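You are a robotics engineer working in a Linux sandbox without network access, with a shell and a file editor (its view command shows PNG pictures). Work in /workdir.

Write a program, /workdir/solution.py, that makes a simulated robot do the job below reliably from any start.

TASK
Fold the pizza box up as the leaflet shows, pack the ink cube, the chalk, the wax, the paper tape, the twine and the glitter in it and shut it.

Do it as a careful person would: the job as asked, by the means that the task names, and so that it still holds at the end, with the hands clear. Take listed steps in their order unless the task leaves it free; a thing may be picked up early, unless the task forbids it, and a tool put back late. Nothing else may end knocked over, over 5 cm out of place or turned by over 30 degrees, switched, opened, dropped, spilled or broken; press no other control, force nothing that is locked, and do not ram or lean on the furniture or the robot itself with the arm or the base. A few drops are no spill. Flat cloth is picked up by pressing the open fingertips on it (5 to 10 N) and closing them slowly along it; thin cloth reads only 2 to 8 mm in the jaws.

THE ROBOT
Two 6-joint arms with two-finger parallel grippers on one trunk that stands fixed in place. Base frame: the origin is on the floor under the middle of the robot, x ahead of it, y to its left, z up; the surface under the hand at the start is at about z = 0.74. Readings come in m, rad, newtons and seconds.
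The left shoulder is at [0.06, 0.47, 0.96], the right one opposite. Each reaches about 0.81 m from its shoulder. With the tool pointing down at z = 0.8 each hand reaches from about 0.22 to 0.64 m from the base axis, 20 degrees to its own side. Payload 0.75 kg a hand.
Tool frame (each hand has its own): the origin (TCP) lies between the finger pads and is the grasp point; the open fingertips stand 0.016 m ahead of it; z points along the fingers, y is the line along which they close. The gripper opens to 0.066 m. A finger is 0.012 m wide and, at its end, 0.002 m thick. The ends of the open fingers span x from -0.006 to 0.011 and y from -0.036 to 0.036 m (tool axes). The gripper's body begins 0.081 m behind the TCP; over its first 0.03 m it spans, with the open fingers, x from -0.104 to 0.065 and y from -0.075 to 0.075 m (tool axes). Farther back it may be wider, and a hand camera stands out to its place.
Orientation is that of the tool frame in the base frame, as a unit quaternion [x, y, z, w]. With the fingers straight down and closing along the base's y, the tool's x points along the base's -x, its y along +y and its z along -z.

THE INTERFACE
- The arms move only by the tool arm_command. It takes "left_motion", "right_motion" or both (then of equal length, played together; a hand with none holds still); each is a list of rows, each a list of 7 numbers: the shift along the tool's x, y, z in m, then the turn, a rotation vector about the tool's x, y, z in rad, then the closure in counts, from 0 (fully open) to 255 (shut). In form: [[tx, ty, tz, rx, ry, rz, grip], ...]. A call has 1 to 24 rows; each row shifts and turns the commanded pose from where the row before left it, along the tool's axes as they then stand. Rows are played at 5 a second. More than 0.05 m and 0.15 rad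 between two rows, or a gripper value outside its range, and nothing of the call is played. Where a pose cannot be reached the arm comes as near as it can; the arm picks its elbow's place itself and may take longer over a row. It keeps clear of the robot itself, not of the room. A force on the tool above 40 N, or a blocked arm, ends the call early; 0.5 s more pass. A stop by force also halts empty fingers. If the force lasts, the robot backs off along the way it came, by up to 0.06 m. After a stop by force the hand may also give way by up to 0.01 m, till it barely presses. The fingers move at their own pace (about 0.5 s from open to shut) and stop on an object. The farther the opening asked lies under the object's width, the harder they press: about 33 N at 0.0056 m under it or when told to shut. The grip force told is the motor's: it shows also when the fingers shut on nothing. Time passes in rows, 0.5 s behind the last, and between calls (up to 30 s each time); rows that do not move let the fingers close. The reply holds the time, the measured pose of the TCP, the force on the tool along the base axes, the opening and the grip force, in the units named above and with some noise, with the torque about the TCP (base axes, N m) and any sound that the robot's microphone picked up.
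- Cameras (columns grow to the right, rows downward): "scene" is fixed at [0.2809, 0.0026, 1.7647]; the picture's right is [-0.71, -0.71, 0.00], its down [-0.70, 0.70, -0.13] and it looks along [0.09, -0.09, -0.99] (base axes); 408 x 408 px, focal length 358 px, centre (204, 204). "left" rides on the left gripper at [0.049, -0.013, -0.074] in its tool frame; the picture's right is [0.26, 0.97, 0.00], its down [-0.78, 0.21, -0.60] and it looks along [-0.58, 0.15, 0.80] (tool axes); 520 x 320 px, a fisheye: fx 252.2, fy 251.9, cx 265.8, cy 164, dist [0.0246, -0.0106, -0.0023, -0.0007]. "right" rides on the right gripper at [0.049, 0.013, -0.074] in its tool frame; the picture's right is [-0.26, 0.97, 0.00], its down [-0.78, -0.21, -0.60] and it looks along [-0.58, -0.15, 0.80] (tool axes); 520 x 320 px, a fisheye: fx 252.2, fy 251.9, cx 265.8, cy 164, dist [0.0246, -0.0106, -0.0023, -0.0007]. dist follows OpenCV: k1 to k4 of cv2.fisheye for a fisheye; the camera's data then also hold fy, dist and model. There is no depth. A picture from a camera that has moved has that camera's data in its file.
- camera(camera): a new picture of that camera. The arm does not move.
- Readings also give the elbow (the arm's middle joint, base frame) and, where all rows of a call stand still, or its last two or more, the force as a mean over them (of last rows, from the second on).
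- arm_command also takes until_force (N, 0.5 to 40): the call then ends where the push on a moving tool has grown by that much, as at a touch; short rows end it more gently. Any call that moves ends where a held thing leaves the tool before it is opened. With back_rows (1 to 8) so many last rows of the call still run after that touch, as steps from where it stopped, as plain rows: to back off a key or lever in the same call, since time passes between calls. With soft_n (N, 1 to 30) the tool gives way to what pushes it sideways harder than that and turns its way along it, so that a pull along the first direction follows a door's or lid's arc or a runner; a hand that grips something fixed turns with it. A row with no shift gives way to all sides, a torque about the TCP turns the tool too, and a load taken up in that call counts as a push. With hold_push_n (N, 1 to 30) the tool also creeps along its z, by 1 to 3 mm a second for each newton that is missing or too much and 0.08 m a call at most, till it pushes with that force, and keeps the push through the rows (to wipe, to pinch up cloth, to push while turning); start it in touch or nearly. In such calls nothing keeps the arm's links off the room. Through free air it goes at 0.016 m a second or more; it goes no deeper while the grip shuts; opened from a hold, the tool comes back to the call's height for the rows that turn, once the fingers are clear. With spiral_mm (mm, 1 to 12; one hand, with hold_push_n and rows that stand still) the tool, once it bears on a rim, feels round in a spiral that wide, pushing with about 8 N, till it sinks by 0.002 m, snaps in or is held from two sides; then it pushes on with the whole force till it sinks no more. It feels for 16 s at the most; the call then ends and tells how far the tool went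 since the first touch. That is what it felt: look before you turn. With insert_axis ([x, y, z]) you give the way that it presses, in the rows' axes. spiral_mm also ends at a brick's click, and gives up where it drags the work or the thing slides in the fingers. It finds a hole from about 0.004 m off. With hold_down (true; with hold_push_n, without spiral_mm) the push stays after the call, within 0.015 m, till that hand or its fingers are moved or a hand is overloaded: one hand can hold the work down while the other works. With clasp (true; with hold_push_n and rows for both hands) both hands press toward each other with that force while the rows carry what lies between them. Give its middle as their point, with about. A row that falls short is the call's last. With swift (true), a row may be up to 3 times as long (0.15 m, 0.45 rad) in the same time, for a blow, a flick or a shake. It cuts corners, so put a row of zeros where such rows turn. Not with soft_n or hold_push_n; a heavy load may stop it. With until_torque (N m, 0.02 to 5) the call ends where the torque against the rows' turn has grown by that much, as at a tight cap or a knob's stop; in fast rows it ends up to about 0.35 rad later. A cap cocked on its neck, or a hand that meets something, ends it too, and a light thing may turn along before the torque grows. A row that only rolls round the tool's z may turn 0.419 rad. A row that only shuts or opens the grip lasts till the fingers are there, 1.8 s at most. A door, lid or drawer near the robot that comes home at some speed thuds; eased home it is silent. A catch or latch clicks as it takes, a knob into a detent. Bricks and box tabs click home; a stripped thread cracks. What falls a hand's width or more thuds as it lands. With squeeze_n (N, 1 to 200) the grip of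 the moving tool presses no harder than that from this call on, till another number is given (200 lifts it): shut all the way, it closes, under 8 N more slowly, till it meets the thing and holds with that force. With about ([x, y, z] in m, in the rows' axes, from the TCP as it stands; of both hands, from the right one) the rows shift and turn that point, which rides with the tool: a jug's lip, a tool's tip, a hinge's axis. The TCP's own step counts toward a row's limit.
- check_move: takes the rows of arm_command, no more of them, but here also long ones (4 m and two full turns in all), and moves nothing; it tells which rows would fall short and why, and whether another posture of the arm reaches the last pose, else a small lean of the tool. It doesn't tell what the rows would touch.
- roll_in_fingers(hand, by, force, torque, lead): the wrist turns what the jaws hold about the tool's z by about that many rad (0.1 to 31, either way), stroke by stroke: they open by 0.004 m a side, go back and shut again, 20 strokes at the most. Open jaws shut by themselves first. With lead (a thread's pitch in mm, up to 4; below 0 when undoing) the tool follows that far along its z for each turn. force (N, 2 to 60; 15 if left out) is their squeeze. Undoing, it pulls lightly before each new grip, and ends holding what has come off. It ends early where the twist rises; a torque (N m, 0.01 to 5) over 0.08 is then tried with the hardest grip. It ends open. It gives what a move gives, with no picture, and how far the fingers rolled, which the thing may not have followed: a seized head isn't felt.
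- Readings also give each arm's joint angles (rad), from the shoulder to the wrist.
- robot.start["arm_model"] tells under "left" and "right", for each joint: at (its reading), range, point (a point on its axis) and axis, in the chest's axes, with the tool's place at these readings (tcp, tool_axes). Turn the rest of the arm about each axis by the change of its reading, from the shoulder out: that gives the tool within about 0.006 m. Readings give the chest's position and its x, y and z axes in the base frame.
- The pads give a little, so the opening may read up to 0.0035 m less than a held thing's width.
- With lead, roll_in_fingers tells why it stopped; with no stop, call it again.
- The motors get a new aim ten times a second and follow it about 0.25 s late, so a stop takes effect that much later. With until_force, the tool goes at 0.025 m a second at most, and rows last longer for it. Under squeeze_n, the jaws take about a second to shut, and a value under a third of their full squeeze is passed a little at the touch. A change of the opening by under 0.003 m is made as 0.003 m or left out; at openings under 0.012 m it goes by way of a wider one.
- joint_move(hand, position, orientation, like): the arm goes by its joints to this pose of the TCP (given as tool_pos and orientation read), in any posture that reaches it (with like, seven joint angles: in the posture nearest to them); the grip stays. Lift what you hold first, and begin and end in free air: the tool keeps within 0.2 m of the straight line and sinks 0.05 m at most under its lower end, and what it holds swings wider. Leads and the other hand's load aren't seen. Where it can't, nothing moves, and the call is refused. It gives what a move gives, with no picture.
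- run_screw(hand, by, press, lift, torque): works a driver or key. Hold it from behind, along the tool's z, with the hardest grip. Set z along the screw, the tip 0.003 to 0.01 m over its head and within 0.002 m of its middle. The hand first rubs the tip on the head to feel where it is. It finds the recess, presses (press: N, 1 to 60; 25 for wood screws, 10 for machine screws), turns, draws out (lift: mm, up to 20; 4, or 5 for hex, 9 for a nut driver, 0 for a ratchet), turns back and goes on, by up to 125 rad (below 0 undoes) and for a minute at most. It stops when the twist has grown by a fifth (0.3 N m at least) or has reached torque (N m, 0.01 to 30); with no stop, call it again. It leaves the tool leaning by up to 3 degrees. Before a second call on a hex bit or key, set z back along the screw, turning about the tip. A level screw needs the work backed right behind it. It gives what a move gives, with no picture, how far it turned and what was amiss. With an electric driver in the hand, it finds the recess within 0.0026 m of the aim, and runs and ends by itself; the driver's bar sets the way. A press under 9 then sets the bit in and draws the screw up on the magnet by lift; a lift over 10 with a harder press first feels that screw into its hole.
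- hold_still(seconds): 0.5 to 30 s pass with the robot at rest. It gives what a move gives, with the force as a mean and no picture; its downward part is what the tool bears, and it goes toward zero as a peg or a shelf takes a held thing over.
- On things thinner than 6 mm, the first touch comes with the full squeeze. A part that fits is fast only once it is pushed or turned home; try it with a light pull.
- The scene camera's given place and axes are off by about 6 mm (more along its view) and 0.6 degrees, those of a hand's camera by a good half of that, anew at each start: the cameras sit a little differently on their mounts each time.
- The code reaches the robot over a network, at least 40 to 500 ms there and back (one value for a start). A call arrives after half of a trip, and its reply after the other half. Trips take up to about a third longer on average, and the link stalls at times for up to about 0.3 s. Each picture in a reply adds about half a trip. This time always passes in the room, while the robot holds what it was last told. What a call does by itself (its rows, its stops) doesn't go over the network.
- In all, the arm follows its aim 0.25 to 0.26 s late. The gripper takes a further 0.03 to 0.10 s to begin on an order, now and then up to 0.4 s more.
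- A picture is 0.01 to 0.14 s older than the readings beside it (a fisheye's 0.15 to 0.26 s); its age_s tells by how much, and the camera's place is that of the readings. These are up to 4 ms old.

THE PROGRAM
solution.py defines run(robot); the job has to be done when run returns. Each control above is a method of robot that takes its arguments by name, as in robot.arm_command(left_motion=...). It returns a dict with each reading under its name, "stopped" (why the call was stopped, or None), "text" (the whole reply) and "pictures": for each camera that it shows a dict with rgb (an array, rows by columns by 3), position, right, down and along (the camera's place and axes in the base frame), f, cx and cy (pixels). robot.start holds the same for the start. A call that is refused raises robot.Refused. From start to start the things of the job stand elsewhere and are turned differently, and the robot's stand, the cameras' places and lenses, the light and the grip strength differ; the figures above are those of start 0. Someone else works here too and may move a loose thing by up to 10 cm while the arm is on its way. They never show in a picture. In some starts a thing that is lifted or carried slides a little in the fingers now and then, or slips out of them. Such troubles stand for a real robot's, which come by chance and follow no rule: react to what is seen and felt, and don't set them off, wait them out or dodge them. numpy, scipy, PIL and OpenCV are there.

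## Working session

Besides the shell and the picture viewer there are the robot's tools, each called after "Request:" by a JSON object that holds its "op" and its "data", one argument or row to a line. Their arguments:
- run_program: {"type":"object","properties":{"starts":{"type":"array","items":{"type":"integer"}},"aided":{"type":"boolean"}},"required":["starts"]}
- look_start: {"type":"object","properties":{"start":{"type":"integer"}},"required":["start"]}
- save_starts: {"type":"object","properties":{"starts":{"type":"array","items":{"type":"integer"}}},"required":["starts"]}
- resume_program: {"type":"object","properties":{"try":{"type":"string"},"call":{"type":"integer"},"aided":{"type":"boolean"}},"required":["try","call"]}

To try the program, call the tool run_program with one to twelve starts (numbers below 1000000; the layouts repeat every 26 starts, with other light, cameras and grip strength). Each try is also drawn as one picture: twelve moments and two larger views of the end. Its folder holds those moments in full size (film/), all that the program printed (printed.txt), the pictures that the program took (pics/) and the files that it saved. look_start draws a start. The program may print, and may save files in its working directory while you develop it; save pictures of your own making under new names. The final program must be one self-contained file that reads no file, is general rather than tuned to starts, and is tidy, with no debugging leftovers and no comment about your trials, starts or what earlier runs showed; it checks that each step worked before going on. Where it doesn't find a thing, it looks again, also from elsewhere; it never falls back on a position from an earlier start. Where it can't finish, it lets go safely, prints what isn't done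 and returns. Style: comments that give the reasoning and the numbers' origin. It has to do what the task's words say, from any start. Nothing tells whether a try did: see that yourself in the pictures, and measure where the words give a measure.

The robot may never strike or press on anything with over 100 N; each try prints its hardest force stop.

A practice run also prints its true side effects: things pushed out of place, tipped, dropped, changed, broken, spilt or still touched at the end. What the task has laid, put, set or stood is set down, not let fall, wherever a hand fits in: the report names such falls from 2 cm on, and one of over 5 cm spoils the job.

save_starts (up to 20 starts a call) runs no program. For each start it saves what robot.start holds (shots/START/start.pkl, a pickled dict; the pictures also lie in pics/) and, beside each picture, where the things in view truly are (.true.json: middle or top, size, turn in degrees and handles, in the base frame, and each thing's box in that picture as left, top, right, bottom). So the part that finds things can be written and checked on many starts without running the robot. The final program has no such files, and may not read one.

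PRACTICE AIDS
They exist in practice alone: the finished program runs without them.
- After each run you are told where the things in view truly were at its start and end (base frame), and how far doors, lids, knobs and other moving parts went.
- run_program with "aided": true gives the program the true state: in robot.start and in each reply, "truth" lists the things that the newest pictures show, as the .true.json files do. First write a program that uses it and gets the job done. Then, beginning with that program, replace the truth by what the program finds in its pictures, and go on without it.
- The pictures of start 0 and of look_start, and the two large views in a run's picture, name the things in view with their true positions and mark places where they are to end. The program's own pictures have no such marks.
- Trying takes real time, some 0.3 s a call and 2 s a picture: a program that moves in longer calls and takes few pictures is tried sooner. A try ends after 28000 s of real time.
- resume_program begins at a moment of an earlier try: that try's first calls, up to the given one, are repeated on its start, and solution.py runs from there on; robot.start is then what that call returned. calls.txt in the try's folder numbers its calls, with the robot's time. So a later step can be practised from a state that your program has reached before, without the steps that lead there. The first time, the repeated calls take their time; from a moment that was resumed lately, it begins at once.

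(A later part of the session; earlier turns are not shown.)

```bash
cd /workdir && cat src/50_hands.py src/60_strokes.py
```

```text
# ---------------------------------------------------------------- moving

def line(start, end, step=0.03):
    """Aims on the straight way from one aim to another, the last included."""
    rotation = turn_of(end.R @ start.R.T)
    count = int(max(np.linalg.norm(end.p - start.p) / step, np.linalg.norm(rotation) / 0.12)) + 1
    return [Aim(start.p + (end.p - start.p) * s, turn(rotation * s) @ start.R,
                start.width + (end.width - start.width) * s, end.push) for s in np.arange(1, count + 1) / count]


def swing(arm, start, end):
    """Aims on the way that turns each joint evenly from one aim to another."""
    (a, b), _ = arm.chain.solve(np.array([start.p, end.p]), np.array([start.R, end.R]))
    count = int(np.abs(b - a).max() / 0.11) + 1
    places, axes, _, _ = arm.chain.links(np.linspace(a, b, count + 1)[1:])
    return [Aim(p, R, end.width) for p, R in zip(places, axes)]


def raised(aim, height):
    return Aim(aim.p + UP * height, aim.R, aim.width)


def backed(aim, distance):
    return Aim(aim.p - aim.R[:, 2] * distance, aim.R, aim.width)


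def through(aims, step=0.03):
    """Aims on the straight ways from each of these aims to the next."""
    return [aim for start, end in zip(aims, aims[1:]) for aim in line(start, end, step)]


class Hands:
    """Both arms and the robot that moves them."""

    def __init__(self, robot):
        self.robot = robot
        self.arms = {name: Arm(name, robot.start) for name in ("left", "right")}
        self.left, self.right = self.arms["left"], self.arms["right"]
        self.heard = ""

    def other(self, arm):
        return self.right if arm is self.left else self.left

    def take(self, reply):
        for arm in self.arms.values():
            arm.read(reply)
        self.heard += reply.get("heard") or ""
        return reply

    def jump(self, arm, aim):
        """Go to an aim in free air by the robot's own planner. This also sets the command to a known pose."""
        arm.restart(arm.solve([aim])[0][0] - arm.offset)
        at, axes, _, _ = arm.chain.links(arm.command, np.zeros(3))
        self.take(self.robot.joint_move(hand=arm.name, position=at.tolist(),
                                        orientation=Rotation.from_matrix(axes).as_quat().tolist(),
                                        like=np.insert(arm.command, 2, 0.0).tolist()))
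        arm.in_step = True

    def follow(self, paths, rest=0, **options):
        """Play a list of aims for one or both arms together, one a row, then `rest` rows that stand still."""
        commands = {arm: arm.commands(aims) for arm, aims in paths.items()}
        rows = {arm: [] for arm in paths}
        for i in range(max(map(len, commands.values())) + rest):
            due = {arm: c[min(i, len(c) - 1)] for arm, c in commands.items()}
            sizes = [np.linalg.norm(arm.step(q), axis=1) / [0.045, 0.135] for arm, (q, _) in due.items()]
            for left in range(int(np.max(sizes)) + 1, 0, -1):
                for arm, (q, width) in due.items():
                    rows[arm].append(arm.row(arm.command + (q - arm.command) / left, width))
        for i in range(0, max(map(len, rows.values())), 24):
            motions = {arm.name + "_motion": r[i:i + 24] for arm, r in rows.items()}
            reply = self.take(self.robot.arm_command(**motions, **options))
            if reply["stopped"] or "out of reach" in reply["text"]:
                # The robot has dropped its command and starts anew from about where the hands are.
                for arm in paths:
                    arm.restart(arm.q)
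                why = reply["stopped"] or "out of reach"
                raise (Slipped if "left the tool" in why else Failed)(f"the move was stopped: {why}")
        return reply

    def rub(self, paths, rest=0, **options):
        """Play aims along which card may come between the pads and leave them again. The robot takes that for a slip
        and ends the call, so the calls are kept short."""
        count = max(map(len, paths.values()))
        for i in range(0, count, 4):
            with suppress(Slipped):
                self.follow({arm: aims[i:i + 4] for arm, aims in paths.items()}, rest * (i + 4 >= count), **options)

    def move(self, arm, *aims, step=0.03, **options):
        """Go straight from aim to aim."""
        return self.follow({arm: through([arm.goal, *aims], step)}, **options)

    def wait(self, seconds):
        self.take(self.robot.hold_still(seconds=seconds))

    def picture(self, camera):
        return self.robot.camera(camera=camera)["pictures"][camera]


# ---------------------------------------------------------------- strokes

TIP_HALF = 5.2 * MM                  # half the width of a fingertip's edge


def astride(crease, lean, sideways, flip):
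    """Tool axes with one finger beyond the other as seen from the crease. The tips lean toward the crease by `lean`
    and along it by `sideways` degrees; `flip` (1 or -1) picks the side on which the camera rides."""
    y = flip * crease.out
    upright = np.array([np.cross(y, -crease.up), y, -crease.up]).T
    return about(crease.axis, -lean) @ about(crease.out, sideways) @ upright


def one_finger(crease, R, width, tip, outer=1, push=None):
    """The aim that puts the lowest part of the outer (1) or inner (-1) fingertip's pad at a point."""
    finger = R[:, 1] * np.sign(R[:, 1] @ crease.out) * outer * width / 2
    corner = -R[:, 0] * TIP_HALF * np.clip(R[:, 0] @ crease.up / 0.1, -1, 1)
    return Aim(tip - finger - corner, R, width, push)


def holds(box, arm, spots):
    """Ways (price, aims) to press a panel down with the shut fingertips, at one of the spots (price, panel, x, y)."""
    options = []
    away = bearing(box.at(*spots[0][2:], 0) - arm.chain.shoulder)
    for lean, swerve, roll in product((15, 28, 42), (-35, 0, 35), (0, 90, -90, 180)):
        R = attitude(away + swerve, lean, away + swerve + roll)
        lowest = (finger_points(0.0) @ R.T)[:, 2].min()
        for price, panel, x, y in spots:
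            aim = Aim(box.at(x, y, 3) - UP * lowest, R, 0.0)
            options.append((price + abs(lean - 22) / 400 + abs(swerve) / 1000 + abs(roll) / 2000, [backed(aim, 0.06), aim]))
    return options


def on_flank(point, heading, lean, roll, inward):
    """Aims that lay the flank of the shut fingers on the top of a wall. Fingertips would dig into the card."""
    R = attitude(heading, lean, heading + roll)
    flank = finger_points(0.0, 0.015, 2)[1::2] @ R.T
    aim = Aim(point - flank[np.argmin(flank @ (UP + 0.3 * inward))], R, 0.0)
    return [raised(aim, 0.02), aim]


def sweep(box, name, start, end):
    """Points of the card that stand off the table while a crease goes from one angle to another."""
    return np.vstack([box.standing()] + [box.bent({name: a}).standing(carried_by(name)) for a in np.linspace(start, end, 5)])


class Stroke:
    """A way for one hand to bend the crease `name` to the angle `end`, touching only the panels `touches`.
    outline(box) gives a few aims that span the room it needs, the first of them in free air."""

    def __init__(self, arm, name, end, station=0, sideways=0, flip=1, price=0.0):
        """`station` is the hand's place along the crease (mm); for `sideways` and `flip` see astride."""
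        self.arm, self.name, self.end, self.touches = arm, name, end, carried_by(name)
        self.station, self.sideways, self.flip, self.price = station, sideways, flip, price

    @classmethod
    def options(cls, arms, name, end, stations):
        return [cls(arm, name, end, station, sideways, flip, abs(sideways) / 150 + abs(station - stations[0]) / 300)
                for arm, station, sideways, flip in product(arms, stations, (0, -15, 15, -30, 30), (1, -1))]

    def helps(self, box, other):
        """For each job of the other hand: its options, the card that is in its way, the working hand's aims meanwhile."""
        spots = [spot for spot in self.hold_spots() if depth_in(spot[1], spot[2:]) >= 12]
        return [(holds(box, other, spots), sweep(box, self.name, box.angles[self.name], self.end), self.outline(box))]


class FlapStroke(Stroke):
    """Raises a flap that lies on the table and bends it over, with the pad of one open finger. No fingertip gets under
    card that lies flat: the pad first lifts the cut edge by friction till the crease keeps a little of the bend."""

    LEAN = 6            # degrees; with 25 the edge slips off the pad
    LIFT = 22           # degrees; some 8 of them stay

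    @property
    def length(self):
        """From the crease to the cut edge, in mm."""
        return WALL if self.name.startswith("side") else 31

    def hand(self, crease, degrees, tip, push):
        """The idle finger stays over the card; as the flap rises it can come in and make room for the other hand."""
        width = np.interp(degrees, [40, 80], [OPEN, 0.024])
        return one_finger(crease, astride(crease, self.LEAN, self.sideways, self.flip), width, tip, push=push)

    def on_edge(self, box, degrees, force=0.0, off=0.0):
        """The fingertip against the cut edge, or `off` metres clear of it, pushing toward the crease."""
        crease = Crease(box, self.name)
        way = crease.way(degrees)
        return self.hand(crease, degrees, crease.face(self.station, self.length, degrees) + off * way, -force * way)

    def behind(self, box, degrees, force=0.0, off=0.0):
        """The finger behind the flap. Its edge slides up the pad as it rises; past upright the tip pushes its face."""
        crease = Crease(box, self.name)
        edge = crease.face(self.station, self.length, degrees)
        depth = min((8 + abs(self.sideways) / 15 * (degrees > 55)) * MM, edge[2] - TABLE_Z)
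        inward = crease.way(max(degrees, 90) + 90)
        tip = edge - depth * crease.way(max(degrees, 90 - self.LEAN)) - off * inward
        return self.hand(crease, degrees, tip, force * inward)

    def tip(self, crease, now):
        return now.p - one_finger(crease, now.R, now.width, np.zeros(3)).p

    def bent(self, box, now):
        """The flap's angle by where the fingertip behind it has got to."""
        crease = Crease(box, self.name)
        return crease.angle(self.tip(crease, now))

    def lifted(self, box, now):
        """While lifting: the flap's angle by the fingertip's height, and how far (m) that has run on toward the crease."""
        crease = Crease(box, self.name)
        tip = self.tip(crease, now) - crease.origin
        angle = np.arcsin(np.clip((tip @ crease.up + 0.0005) / (self.length * MM), -1, 1))
        return np.degrees(angle), self.length * MM * np.cos(angle) - tip @ crease.out

    def hold_spots(self):
        """Off the line of the push the box would turn, and far from the crease it would tip."""
        parent, point, axis, _ = PANELS[self.name]
        along, inward = np.abs(axis), np.array([axis[1], -axis[0]])
        return [(abs(aside) / 80 + (deep - 70) / 200, parent, *(point + (self.station + aside) * along + deep * inward))
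                for aside in (0, -20, 20) for deep in (75, 95, 115)]

    def outline(self, box):
        start = self.behind(box, box.angles[self.name], off=0.004)
        return [raised(start, 0.04), start] + [self.behind(box, a) for a in np.linspace(45, self.end, 4)]


class EarStroke(Stroke):
    """Pinches an ear and turns it about its crease. A mere push would tip the limp side over instead, till the ear's
    corner digs into the floor."""

    RADIUS, HEIGHT = 35, 23              # mm of the fingertips from the ear's crease and from the side's

    def __init__(self, arm, name, end, upright, flip):
        """The side is kept at `upright` degrees meanwhile: the more it leans out, the farther the hand reaches."""
        super().__init__(arm, name, end, flip=flip, price=(86 - upright) / 40)
        self.upright, self.side, self.sign = upright, PANELS[name][0], 1 if name[-1] == "+" else -1
        self.touches = [name, self.side]

    @classmethod
    def options(cls, arms, name, end):
        return [cls(arm, name, end, upright, flip) for arm, upright, flip in product(arms, (86, 78, 70), (1, -1))]

    def aim(self, box, degrees, width=0.0, upright=None):
        crease = Crease(box.bent({self.side: upright or self.upright}), self.name)
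        y, z = self.flip * crease.way(degrees + 90), -self.sign * crease.along
        tip = crease.origin + (self.RADIUS * crease.way(degrees) - (HALF_Y + self.HEIGHT) * z) * MM
        return Aim(tip, np.array([np.cross(y, z), y, z]).T, width)

    def hold_spots(self):
        return [(abs(x) / 300 + y / 500, "floor", x, -self.sign * y) for x in (0, -25, 25) for y in (5, 35)]

    def outline(self, box):
        start = self.aim(box, box.angles[self.name], OPEN)
        return [raised(start, 0.04), start._replace(width=0.04)] + [self.aim(box, a) for a in np.linspace(30, self.end, 5)]


class FrontStroke(FlapStroke):
    """Raises the front wall by the inner wall's edge. Of the three creases in a row the one that is bent furthest
    first gives for good. That has to be the wall top's, so the finger keeps low and pushes the edge inward."""

    LIFT, length = 25, 83
    # The front wall's angle, the bend above it, how far the tip is below the edge (mm), and the push (N).
    BREAK = np.array([(2, 2, 4, 7), (8, 14, 4, 8), (12, 28, 4, 9), (12, 55, 7, 6)])
    # Then the finger takes a deeper hold and follows the wall's own arc. With a bend over 90 only the top would give.
    RAISE = np.array([(2, 35, 20, 3), (16, 58, 20, 4), (45, 60, 20, 4), (85, 60, 20, 4)])

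    def against(self, box, wall, bend, depth, force=0.0, off=0.0):
        crease = Crease(box, "front")
        edge = Crease(box.bent({"front": wall}), "top").face(self.station, 44, bend)
        depth = min((depth + abs(self.sideways) / 15) * MM, edge[2] - TABLE_Z)
        inward = crease.way(max(wall + bend, 90) + 90)
        tip = edge - depth * crease.way(max(wall + bend, 90 - self.LEAN)) - off * inward
        width = np.interp(wall + bend, [40, 100], [OPEN, 0.036])
        return one_finger(crease, astride(crease, self.LEAN, self.sideways, self.flip), width, tip, push=force * inward)

    def outline(self, box):
        start = self.against(box, *self.BREAK[0], off=0.005)
        return [raised(start, 0.04), start] + [self.against(box, *node) for node in self.RAISE[1:]]


class RollStroke(Stroke):
    """Rolls the wall top and the inner wall over. One fingertip bends them while the other comes down outside the
    front wall, so that in the end the doubled wall stands between the pads. The other hand then presses its ridge."""

    # Angles of front wall, wall top and inner wall; the fingertip's distance from the inner wall's crease and the
    # outer pad's gap to the wall (mm); the push (N) across the inner wall.
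    PATH = np.array([(86, 52, 10, 25, 12, 3),        # upright first, or the inner wall would drag the ears in
                     (88, 55, 30, 26, 10, 4),
                     (89, 48, 65, 26, 7, 5),         # the inner wall breaks over the ears and sweeps them back
                     (89, 52, 88, 26, 5, 2)])
    SHUT = (90, 60, 120, 26, 0)

    @classmethod
    def options(cls, arms):
        strokes = [cls(arm, "front", 90, station * arm.side, sideways * arm.side, flip, abs(sideways - 15) / 100 + (55 - station) / 200)
                   for arm, station, sideways, flip in product(arms, (45, 55), (5, 15, 25), (1, -1))]
        for stroke in strokes:
            stroke.touches += ["front ear+", "front ear-"]
        return strokes

    def aim(self, box, wall, top, bend, radius, gap, force=0.0, off=0.0):
        crease, inner = Crease(box, "front"), Crease(box.bent({"front": wall, "top": top}), "inner")
        outward, total = inner.way(bend - 90), wall + top + bend
        # Leaning, the outer finger reaches lower than the inner one.
        R = astride(crease, np.interp(total, [100, 150, 200, 245], [5, 25, 25, 0]), self.sideways, self.flip)
        tip = inner.face(self.station, radius, bend) + (off + np.interp(total, [150, 200], [0.002, 0])) * outward
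        # The outer pad meets the wall at its upper corner or with its tip.
        corner, jaws, normal = crease.face(self.station, WALL, wall) - tip, self.flip * R[:, 1], crease.way(wall - 90)
        width = max(corner @ jaws, corner @ normal / (jaws @ normal)) + gap * MM
        width = np.clip(width * np.interp(total, [115, 145], [0, 1]), 0, OPEN)
        return one_finger(crease, R, width, tip, outer=-1, push=-force * outward)

    def start(self, box):
        return *(box.angles[name] for name in carried_by("front")), 25, 12, 0

    def hold_spots(self):
        return [(abs(y - self.station) / 300 + x / 300, "floor", x, y) for x in (10, 35) for y in range(-60, 61, 30)]

    def helps(self, box, other):
        presses = [(y / 500 + (60 - lean) / 100 + abs(across - 50) / 300,
                    on_flank(box.at(-63, y * other.side, 45.5), box.yaw - (90 - across) * other.side, lean, roll, box.axes[:, 0]))
                   for y, lean, across, roll in product((20, 35, 50), (50, 55, 60), (35, 50, 65), (90, -90))]
        return super().helps(box, other) + [(presses, box.standing(carried_by("back")), [self.aim(box, *self.SHUT)])]

    def outline(self, box):
        start = self.aim(box, *self.start(box), off=0.016)
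        return [raised(start, 0.04), start] + [self.aim(box, *node) for node in (*self.PATH[[0, 2]], self.SHUT)]


class BackStroke(Stroke):
    """Raises the back wall, with the lid in line with it, by pinching a wing. The wing turns between the pads."""

    HEIGHT, OVERLAP = 22, 9                        # mm: the pivot off the lid, and the tips beyond it

    @classmethod
    def options(cls, arms, end):
        return [cls(arm, "back", end, 160, lean, flip, lean / 200) for arm, lean, flip in product(arms, (0, 15, 30), (1, -1))]

    def aim(self, box, degrees, width=0.0):
        bent, wing = box.bent({"back": degrees}), "wing" + self.arm.mark
        crease = Crease(bent, wing)
        pivot = crease.origin + (self.station * crease.along + self.HEIGHT * crease.way(bent.angles[wing])) * MM
        R = astride(Crease(box.bent({"back": 0}), wing), 0, 0, self.flip)
        R = about(Crease(box, "back").axis, np.interp(degrees, [0, 90], [self.sideways, 44])) @ R
        return Aim(pivot + R[:, 2] * self.OVERLAP * MM, R, width)

    def hold_spots(self):
        return [(abs(x - 10) / 300 + y / 300, "floor", x, -self.arm.side * y) for x in (-20, 0, 20) for y in (25, 45)]

    def outline(self, box):
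        start = self.aim(box, box.angles["back"], 0.03)
        return [raised(start._replace(width=OPEN), 0.04), start] + [self.aim(box, a) for a in np.linspace(30, self.end, 4)]


class LidStroke(Stroke):
    """Pushes the lid shut from behind with the far finger, while the near one tucks the flap in. The other hand holds
    the box down by a side wall at first, and stands behind the back wall during the tuck."""

    LENGTH, DEPTH = 129, 25                        # mm: the lid, and the far fingertip below its edge
    BENT = 108                                     # degrees; from 100 on the flap's edge clears the inner wall
    RADIUS = 66 * np.tan(np.radians(BENT - 90)) - 2          # mm of the near fingertip below the flap's crease
    LOWERED, TUCKED = 66, 79                       # the lid's angles; at 75 the flap's edge is level with the wall top
    # The tuck, as arguments of jig: the near pad closes in and bends the flap, the lid sinks, the pad lets go.
    TUCK = np.array([(LOWERED, 38, 0, 1), (LOWERED, 16, 1, 1), (LOWERED, 6, 2, 1), (LOWERED, 0, 4, 0.5), (LOWERED + 2, 0, 8, 0.5),
                     (74, 0, 8, 1), (TUCKED, 0, 8, 1.5), (TUCKED, 0, 3, 2), (TUCKED, 8, 0, 2)])

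    def aim(self, box, wall, bend, force=0.0, off=0.0):
        """The far fingertip on the lid. The hand leans more and more, which keeps the near one above the flap."""
        crease, total = Crease(box, "back"), wall + bend
        edge = Crease(box.bent({"back": wall}), "lid").face(self.station, self.LENGTH, bend)
        inward = crease.way(max(total, 90) + 90)
        tip = edge - self.DEPTH * MM * crease.way(max(total, 84)) - off * inward
        R = astride(crease, np.interp(total, [110, 145], [6, 22]), self.sideways, self.flip)
        return one_finger(crease, R, OPEN, tip, push=force * inward)

    def jig(self, box, bend, short=0.0, along=0.0, down=1.0):
        """The far fingertip on the lid and the near pad flat on the bent flap, or `short` mm before it. Once the pad
        touches the flap's root it sets the flap's angle, however hard it pushes along the lid (N)."""
        crease, bent = Crease(box, "back"), box.bent({"back": 90, "lid": bend})
        forward = crease.way(90 + bend)
        near = Crease(bent, "flap").face(self.station, self.RADIUS, self.BENT) + short * MM * forward
        R = astride(crease, 180 - bend - self.BENT, self.sideways, self.flip)
        return one_finger(crease, R, OPEN, near, outer=-1, push=down * crease.way(180 + bend) - along * forward)

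    def helps(self, box, other):
        inward, behind = -other.side * box.axes[:, 1], box.axes[:, 0]
        downs = [((60 - lean) / 100 + abs(swerve) / 300,
                  on_flank(box.at(-25, other.side * 85, 40.5), bearing(inward) + swerve, lean, roll, inward))
                 for lean, swerve, roll in product((50, 55, 60), (-30, -15, 0, 15, 30), (90, -90))]
        stops = []
        for lean, back in product((15, 30, 45), (0, 90, 180, 270)):
            R = attitude(bearing(inward), lean, box.yaw + back)
            nearest = (finger_points(0.0, 0.018, 2) @ R.T @ behind).min()
            stop = Aim(box.at(70.5, self.station, 26) - nearest * behind, R, 0.0)
            clear = stop._replace(p=stop.p + 0.012 * behind)
            stops.append((lean / 300, [raised(clear, 0.04), clear, stop]))
        upright, outline = box.bent({"back": 90}), self.outline(box)
        return [(downs, np.vstack([upright.bent({"lid": a}).standing(self.touches) for a in (0, 15, 30, 45)]), outline[:5]),
                (stops, np.zeros((0, 3)), outline[5:])]

    def outline(self, box):
        start = self.aim(box, box.angles["back"], box.angles["lid"], off=0.015)
        return ([raised(start, 0.05), start] + [self.aim(box, 90, a) for a in (0, 22, 45, self.LOWERED)]
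                + [self.jig(box, *self.TUCK[0]), self.jig(box, self.TUCKED)])


def side_grips(box, arm):
    """Ways (price, aim) to pinch the side wall that is nearer to an arm."""
    crease, angle = Crease(box, "side" + arm.mark), box.angles["side" + arm.mark]
    return [(abs(station) / 300 + abs(sideways) / 150,
             Aim(crease.origin + (station * crease.along + 24 * crease.way(angle)) * MM, astride(crease, 90 - angle, sideways, flip), 0.03))
            for station, sideways, flip in product((0, -30, 30), (0, -15, 15, -30, 30), (1, -1))]
```

```bash
cd /workdir && cat src/70_job.py
```

```text
# ---------------------------------------------------------------- looking and getting about

class Workshop:
    """What the robot knows of the table, how it finds that out, and how the hands get about."""

    def __init__(self, robot):
        self.hands = Hands(robot)
        self.arms = list(self.hands.arms.values())
        self.estimate = Estimate(self.hands.arms)
        self.boards, self.leaflet, self.things = [], None, {}
        self.holder = None               # the arm that presses the box down

    @property
    def box(self):
        return self.estimate.box()

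    def clutter(self, but=None):
        """All that stands beside the box and in it."""
        boards = [line_of(corners[i], corners[i - 1], 0.005) for corners in self.boards for i in range(4)]
        things = [seen.foot + share * top_rim(thing)[0] @ about(UP, seen.yaw).T + UP * thing.height * MM
                  for thing, seen in self.things.items() if thing is not but for share in (1, 0.5)]
        leaflet = []
        if self.leaflet:                 # it leans back by a quarter of its height or more, and is 0.3 m high
            foot = line_of(*self.leaflet, 0.012)
            leaflet = [foot + h * (UP + 0.25 * toward(bearing(foot[-1] - foot[0]) - 90)) for h in np.arange(0, 0.3, 0.012)]
        return [Obstacle(np.vstack(parts), *room) for parts, room in
                ((boards, (0.005, -0.002)), (things, (0.008, 0.0)), (leaflet, (0.016, 0.005))) if parts]

    def obstacles(self, box, without=(), but=None):
        return self.clutter(but) + [Obstacle(box.standing([name for name in NAMES if name not in without]), 0.008)]

    def home(self, arm):
        """Over its own shoulder's side of the table, where it hides nothing from the scene camera."""
        return Aim(np.array([0.28, arm.side * 0.5, 0.95]), attitude(0, 0, 0), OPEN)

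    def travel(self, arm, end):
        """Bring a hand through free air to an aim, clear of the box and of the other arm."""
        other, start = self.hands.other(arm), arm.goal
        obstacles = self.obstacles(self.box) + [arm_obstacle(other, [other.goal])]

        def route(height, by_home):
            stops = [raised(a, max(0, TABLE_Z + height - a.p[2])) for a in (start, end)]
            stops[1:1] = [self.home(arm)] * by_home
            middle = [aim for a, b in zip(stops, stops[1:]) for aim in swing(arm, a, b._replace(width=end.width))]
            return line(start, stops[0]) + middle + line(stops[-1], end)

        options = [(height + 0.3 * by_home, (height, by_home)) for height in (0, 0.08, 0.14, 0.22) for by_home in (0, 1)]
        found = cheapest(options, lambda choice, limit: crowding(arm, route(*choice)[1::2], obstacles, limit))
        if not found:
            raise Failed(f"no free way for the {arm.name} hand")
        self.hands.follow({arm: route(*found[0][1])}, rest=1)
        if not arm.in_step:
            self.hands.jump(arm, end)
        self.estimate.drift(arm)

    def park(self, arm):
        if np.linalg.norm(arm.goal.p - self.home(arm).p) > 0.05:
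            self.travel(arm, self.home(arm))

    def turn_to(self, arm, target, distance=0.1, roll=0):
        """Bring a hand's camera to where it shows the target beyond the open fingertips."""
        away, options = bearing(target - arm.chain.shoulder), []
        for lean, swerve, turned, more in product((10, 25, 40), (0, -30, 30), range(-180, 180, 45), (0, 0.04, 0.08)):
            R = attitude(away + swerve, lean, away + swerve + turned)
            aim = Aim(target - R @ [-0.25, 0, 1] * (distance + more), R, OPEN)
            options.append((abs(wrap(swerve + turned - roll)) / 200 + lean / 300 + abs(swerve) / 300 + 5 * more, [aim]))
        self.park(self.hands.other(arm))
        _, aims = roomiest(arm, options, self.clutter() + [Obstacle(self.box.standing(), 0.03, 0.012)])
        if aims is None:
            raise Failed(f"the {arm.name} hand finds no place to look from")
        self.travel(arm, aims[0])

    def shoot(self, arm):
        """A picture from a hand that stands still, and its colours."""
        picture = self.hands.picture(arm.name)
        colours = Colours(picture)
        if arm.opening > OPEN - 0.001:
            self.estimate.see_fingers(arm.name, picture, colours)
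        return picture, colours

    def look(self, arm, sought=None, reach=30):
        """Refine the belief by a hand's picture, and tell whether the box was made out in it. `sought` gives, for
        creases that may lie far from the belief, the angles to try."""
        estimate, (picture, colours) = self.estimate, self.shoot(arm)
        loose = [name for crease in sought or {} for name in carried_by(crease)]
        mean, cov, view, share = estimate.fit(arm.name, picture, colours, reach, [n for n in NAMES if n not in loose])
        if sought:
            box, states = estimate.box(mean), [dict(zip(sought, angles)) for angles in product(*sought.values())]
            scores = [edge_score(view, box.bent(state), colours, loose) for state in states]
            if max(scores) < 6:
                return False
            estimate.expect(states[np.argmax(scores)], 4)
            mean, cov, view, share = estimate.fit(arm.name, picture, colours, reach)
        if share > 0.5:
            estimate.believe(mean, cov)
        return share > 0.5

    def nearest_arm(self, point):
        return min(self.arms, key=lambda arm: np.linalg.norm(point - arm.chain.shoulder))

    def measure(self, sought, arm=None):
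        """Find the angles of some creases: by a hand that is over them, else from other places."""
        if arm and self.look(arm, sought):
            return
        self.let_go()
        first = next(iter(sought))
        middle = self.box.bent({first: np.mean(sought[first])}).on(first, RINGS[first].mean(0))
        for roll in (0, 70, -70):
            self.turn_to(self.nearest_arm(middle), middle, 0.08, roll)
            if self.look(self.nearest_arm(middle), sought):
                return
        raise Failed(f"the {first} is not to be made out")

    def watch(self, turns_tried=range(-24, 25, 4)):
        """Find the box in a picture from the scene camera. Tells whether it is no longer where it was believed."""
        estimate, picture = self.estimate, self.hands.picture("scene")
        colours = Colours(picture)
        move, score, still = find_box(estimate.view("scene", picture), colours, self.box, turns_tried)
        moved = score > still + 0.1 and score > 0.3
        if moved:
            estimate.loosen(0.02, 6, move)
            estimate.believe(*estimate.fit("scene", picture, colours, 5)[:2])
        return moved

    def survey(self):
        """With both hands out of the way, find all that is on the table."""
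        for arm in self.arms:
            self.park(arm)
        self.watch(range(-60, 61, 3))
        estimate, picture = self.estimate, self.hands.picture("scene")
        colours = Colours(picture)
        mean, cov, view, share = estimate.fit("scene", picture, colours, 5)
        if share < 0.5:
            raise Failed("the box is not to be seen")
        estimate.believe(mean, cov)
        self.boards = find_boards(view, colours)
        self.leaflet = find_leaflet(view, colours, box_outlines(self.box) + self.boards) or self.leaflet
        for thing in THINGS:
            if not self.packed(thing):
                places = [(corners.mean(0), 0.14) for corners in self.boards]
                seen = max((find_thing(view, colours, thing, *place) for place in places), key=lambda s: s.score, default=None)
                if seen is None or seen.score < 0.3:
                    seen = find_thing(view, colours, thing, np.array([0.42, 0, TABLE_Z]), 0.5)
                self.things[thing] = seen

    def packed(self, thing):
        """Whether a thing was last seen on the box's floor, clear of where the flap (x) and the wings (y) will go."""
        if thing not in self.things:
            return False
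        seen = self.things[thing]
        rim = self.box.local(seen.foot + top_rim(thing)[0] @ about(UP, seen.yaw).T)
        return -52 < rim[:, 0].min() and rim[:, 0].max() < 64 and np.abs(rim[:, 1]).max() < 78

    def calibrate(self):
        """Learn each arm's errors from views of the flat blank, nearer and nearer and with the wrist turned."""
        for arm in self.arms:
            for x, distance, roll in ((30, 0.2, 0), (60, 0.14, 80), (-20, 0.11, -80), (20, 0.09, 0)):
                self.turn_to(arm, self.box.at(x, 50 * arm.side, 0), distance, roll)
                self.look(arm, reach=45)

    # -- holding the box down

    HOLD = 15.0                          # N; with less the push on an edge slides the box

    def hold(self, arm, aims):
        """Press the box down with the shut fingertips; the aims were made for the box as it is believed now."""
        box = self.box
        self.travel(arm, aims[0])
        self.look(arm)
        aim = box.carry(aims, self.box)[-1]
        near = line(arm.goal, raised(aim, 0.006))
        self.holder = arm
        self.hands.follow({arm: near + line(near[-1], aim, 0.003) + [aim._replace(push=-UP * self.HOLD * s) for s in (0.3, 0.6, 1)]})
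        arm.way[:] = 0                   # from here on the joints' friction helps to hold the box, whichever way

    def braced(self, arm, aims):
        """Both hands' parts when one pushes on the box: the one that holds it down pushes back along the table."""
        pushes = [np.zeros(3) if aim.push is None else aim.push for aim in aims]
        return {arm: aims, self.holder: [Aim(None, None, 0.0, -UP * self.HOLD - 0.8 * push * [1, 1, 0]) for push in pushes]}

    def push(self, arm, aims):
        self.hands.follow(self.braced(arm, aims))

    def let_go(self):
        arm, self.holder = self.holder, None
        if arm:
            lifted = raised(arm.goal, 0.008)
            self.hands.follow({arm: [raised(arm.goal, 0.003), lifted] + line(lifted, backed(arm.goal, 0.06))})

    def withdraw(self):
        """After a mishap: ease all pushes, let go of any card and lift both hands straight out."""
        self.holder = None
        for arm in self.arms:
            with suppress(Failed, self.hands.robot.Refused):
                here = arm.now._replace(width=min(OPEN, arm.opening + 0.012) if arm.opening > 0.001 else 0.0)
                if here.p[2] < TABLE_Z + 0.12:
                    self.hands.follow({arm: [here]}, rest=3, squeeze_n=200)
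                    self.hands.move(arm, raised(backed(here, 0.02), 0.045), step=0.01)
        self.estimate.loosen(0.01, 5)


# ---------------------------------------------------------------- planning

Plan = namedtuple("Plan", "total stroke helps box")
# The slides that are weighed: along x and y, and the turn in degrees.
SLIDES = np.array(list(product(np.arange(-8, 9) * 0.015, np.arange(-7, 8) * 0.015, range(-40, 41, 8))))


def slid(points, box, moves):
    """Points that ride with the box, after each of these moves."""
    return (points - box.origin) @ turns(UP, np.radians(-moves[:, 2])) + (box.origin + moves * [1, 1, 0])[:, None]


def strain(arm, options, box, moves):
    """For each move of the box, the rough cost of an arm's best option (price, aims): by its reach and the base plate."""
    best = np.full(len(moves), np.inf)
    for price, aims in options:
        wrists = slid(np.array([aim.p + aim.R @ arm.chain.wrist_in_tool for aim in aims]), box, moves)
        room = arm.chain.span - np.linalg.norm(wrists - arm.chain.shoulder, axis=-1).max(1)
        points = np.vstack([hand_points(aim) for aim in aims])
        low = points[points[:, 2] < PLATE_Z + 0.01]
        gap = slid(low[cv2.convexHull(np.float32(low[:, :2]), returnPoints=False)[:, 0]], box, moves)[..., 0].min(1) - PLATE_X
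        best = np.minimum(best, price + tight(room / 0.03) + tight(gap / 0.02))
    return best


class Planner(Workshop):
    """Picks the stroke for each step, and slides the box to where both hands have room for it."""

    def plan(self, box, strokes):
        """The stroke, with the other hand's part in it, that leaves the most room with the box in this pose."""
        best, still = Plan(NO_ROOM, None, None, box), self.obstacles(box, strokes[0].touches)
        good = [pair for arm in self.arms for pair in cheapest([(s.price, s) for s in strokes if s.arm is arm],
                                                               lambda s, limit: crowding(arm, s.outline(box), still, limit), 3)]
        for total, stroke in sorted(good, key=lambda pair: pair[0]):
            other, helps = self.hands.other(stroke.arm), []
            for options, card, working in stroke.helps(box, other) if total < best.total else []:
                obstacles = [arm_obstacle(stroke.arm, working), Obstacle(card, 0.008)] + still[:-1]
                more, aims = roomiest(other, options, obstacles, best.total - total)
                total, helps = total + more, helps + [aims]
            if total < best.total:
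                best = Plan(total, stroke, helps, box)
        return best

    def gaps(self, box, moves):
        """For each move, the room (m) between the box's footprint and all beside it, the table's near edge included."""
        points = np.vstack(box_outlines(box))
        corners = np.float32(points[points[:, 2] < TABLE_Z + 0.03, :2])
        hull = cv2.approxPolyDP(cv2.convexHull(corners), 0.001, True)[:, 0]
        normals = np.array([unit([b[1] - a[1], a[0] - b[0]]) for a, b in zip(hull, np.roll(hull, -1, 0))])
        others = np.vstack([obstacle.points for obstacle in self.clutter()] + [PLATE_EDGE * [1, 1, 0] + [0.02, 0, TABLE_Z]])
        others = others[(others[:, 2] < TABLE_Z + 0.03) & (np.abs(box.local(others)[:, :2]) > [69, 86]).any(1)][::2]
        seen_from_box = (others - box.origin - (moves * [1, 1, 0])[:, None]) @ turns(UP, np.radians(moves[:, 2])) + box.origin
        return (np.float32(seen_from_box[..., :2] @ normals.T) - (normals * hull).sum(1)).max(-1).min(-1)

    def grip_for(self, box, move):
        """The cost, the arm and the aim for pinching a side wall and sliding the box by a move."""
        best, lid = (NO_ROOM, None, None), Obstacle(box.standing(carried_by("back")), 0.008)
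        for arm in self.arms:
            if box.angles["side" + arm.mark] > 65:
                options = [(price + lid.price(hand_gap(aim, lid.points)),
                            [raised(aim, 0.05), aim, *box.carry([aim, raised(aim, 0.05)], box.slid(move))])
                           for price, aim in side_grips(box, arm)]
                total, aims = roomiest(arm, options, self.clutter(), best[0])
                best = (total, arm, aims[1]) if aims else best
        return best

    def better_place(self, strokes, now):
        """The slide after which a step costs least, if that is under what it costs now."""
        box, rough = self.box, np.inf
        gaps, least = self.gaps(box, SLIDES), min(0.003, self.gaps(box, np.zeros((1, 3)))[0] - 0.002)
        moves, gaps = SLIDES[gaps > least], gaps[gaps > least]
        for arm in {stroke.arm for stroke in strokes}:
            own, other = [s for s in strokes if s.arm is arm], self.hands.other(arm)
            helps = min(own, key=lambda s: s.price).helps(box, other)
            rough = np.minimum(rough, strain(arm, [(s.price, s.outline(box)) for s in own], box, moves)
                               + sum(strain(other, options[::max(1, len(options) // 40) | 1], box, moves) for options, _, _ in helps))
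        # Square and midway between the arms, the box is more likely to suit the steps after this one, too.
        rough += (0.5 * tight((gaps - least) / (0.016 - least)) + np.abs(box.origin[1] + moves[:, 1]) + np.abs(box.yaw + moves[:, 2]) / 150
                  + 0.3 * np.linalg.norm(moves[:, :2], axis=1))
        best, tried = (now, None), []
        for move in moves[np.argsort(rough)[:300]]:
            if len(tried) >= (3 if best[0] < 1.5 else 8):
                break
            new = all((np.abs(move - old) > [0.02, 0.02, 10]).any() for old in tried)
            if new and self.gaps(box, np.outer(np.linspace(0, 1, 8), move)).min() > least:
                tried.append(move)
                effort = 0.3 + 0.3 * self.grip_for(box, move)[0]
                total = self.plan(box.slid(move), strokes).total + effort if effort < 1.2 else np.inf
                best = (total, move) if total < best[0] else best
        return best[1]

    def slide(self, move):
        """Take the box by a side wall and slide it over the table."""
        hands, planned = self.hands, self.box
        _, arm, grip = self.grip_for(planned, move)
        self.park(hands.other(arm))
        self.arrive(arm, raised(grip._replace(width=OPEN), 0.05))
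        box, end = self.box, planned.slid(move)
        grip, = planned.carry([grip], box)
        move = np.array([*(end.origin - box.origin)[:2], end.yaw - box.yaw])
        hands.move(arm, grip, step=0.015)
        hands.follow({arm: [grip._replace(width=0.0)]}, rest=4, squeeze_n=15)
        if arm.opening < 0.0005:
            raise Failed("the fingers missed the side wall")
        inside = [thing for thing in self.things if self.packed(thing)]
        steps = np.linspace(0, 1, 6 + int(max(np.linalg.norm(move[:2]) / 0.01, abs(move[2]) / 3)))
        hands.follow({arm: [box.carry([grip._replace(width=0.0)], box.slid(move * s))[0] for s in steps]})
        self.estimate.loosen(0.005, 3, move)
        for thing in inside:
            seen = self.things[thing]
            self.things[thing] = seen._replace(foot=slid(seen.foot[None], box, move[None])[0, 0], yaw=seen.yaw + move[2])
        hands.follow({arm: [arm.goal._replace(width=0.03)]}, rest=2, squeeze_n=200)
        hands.move(arm, raised(arm.goal._replace(width=OPEN), 0.05), rest=1)
        self.look(arm)

    def arrive(self, arm, aim):
        """Go to where a hand starts work on the box, and make sure that the box is still there."""
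        self.travel(arm, aim)
        if self.watch():
            raise Failed("the box has been moved")
        if not self.look(arm):
            raise Failed(f"the {arm.name} hand does not make out the box")

    def arrange(self, strokes):
        """The plan for a step, with the box slid to a better place if the room is scant here."""
        plan = self.plan(self.box, strokes)
        for _ in range(2):
            move = self.better_place(strokes, plan.total) if plan.total > 1.4 else None
            if move is None:
                break
            self.slide(move)
            plan = self.plan(self.box, strokes)
            if plan.total < 2:
                break
        if plan.stroke is None:
            raise NoRoom("the hands have no room for it")
        return plan

    def get_ready(self, strokes):
        """Plan a step, hold the box down and bring the working hand over its start."""
        self.let_go()
        plan = self.arrange(strokes)
        arm = plan.stroke.arm
        self.park(arm)
        self.hold(self.hands.other(arm), plan.box.carry(plan.helps[0], self.box))
        self.arrive(arm, plan.stroke.outline(self.box)[0])
        return plan
```

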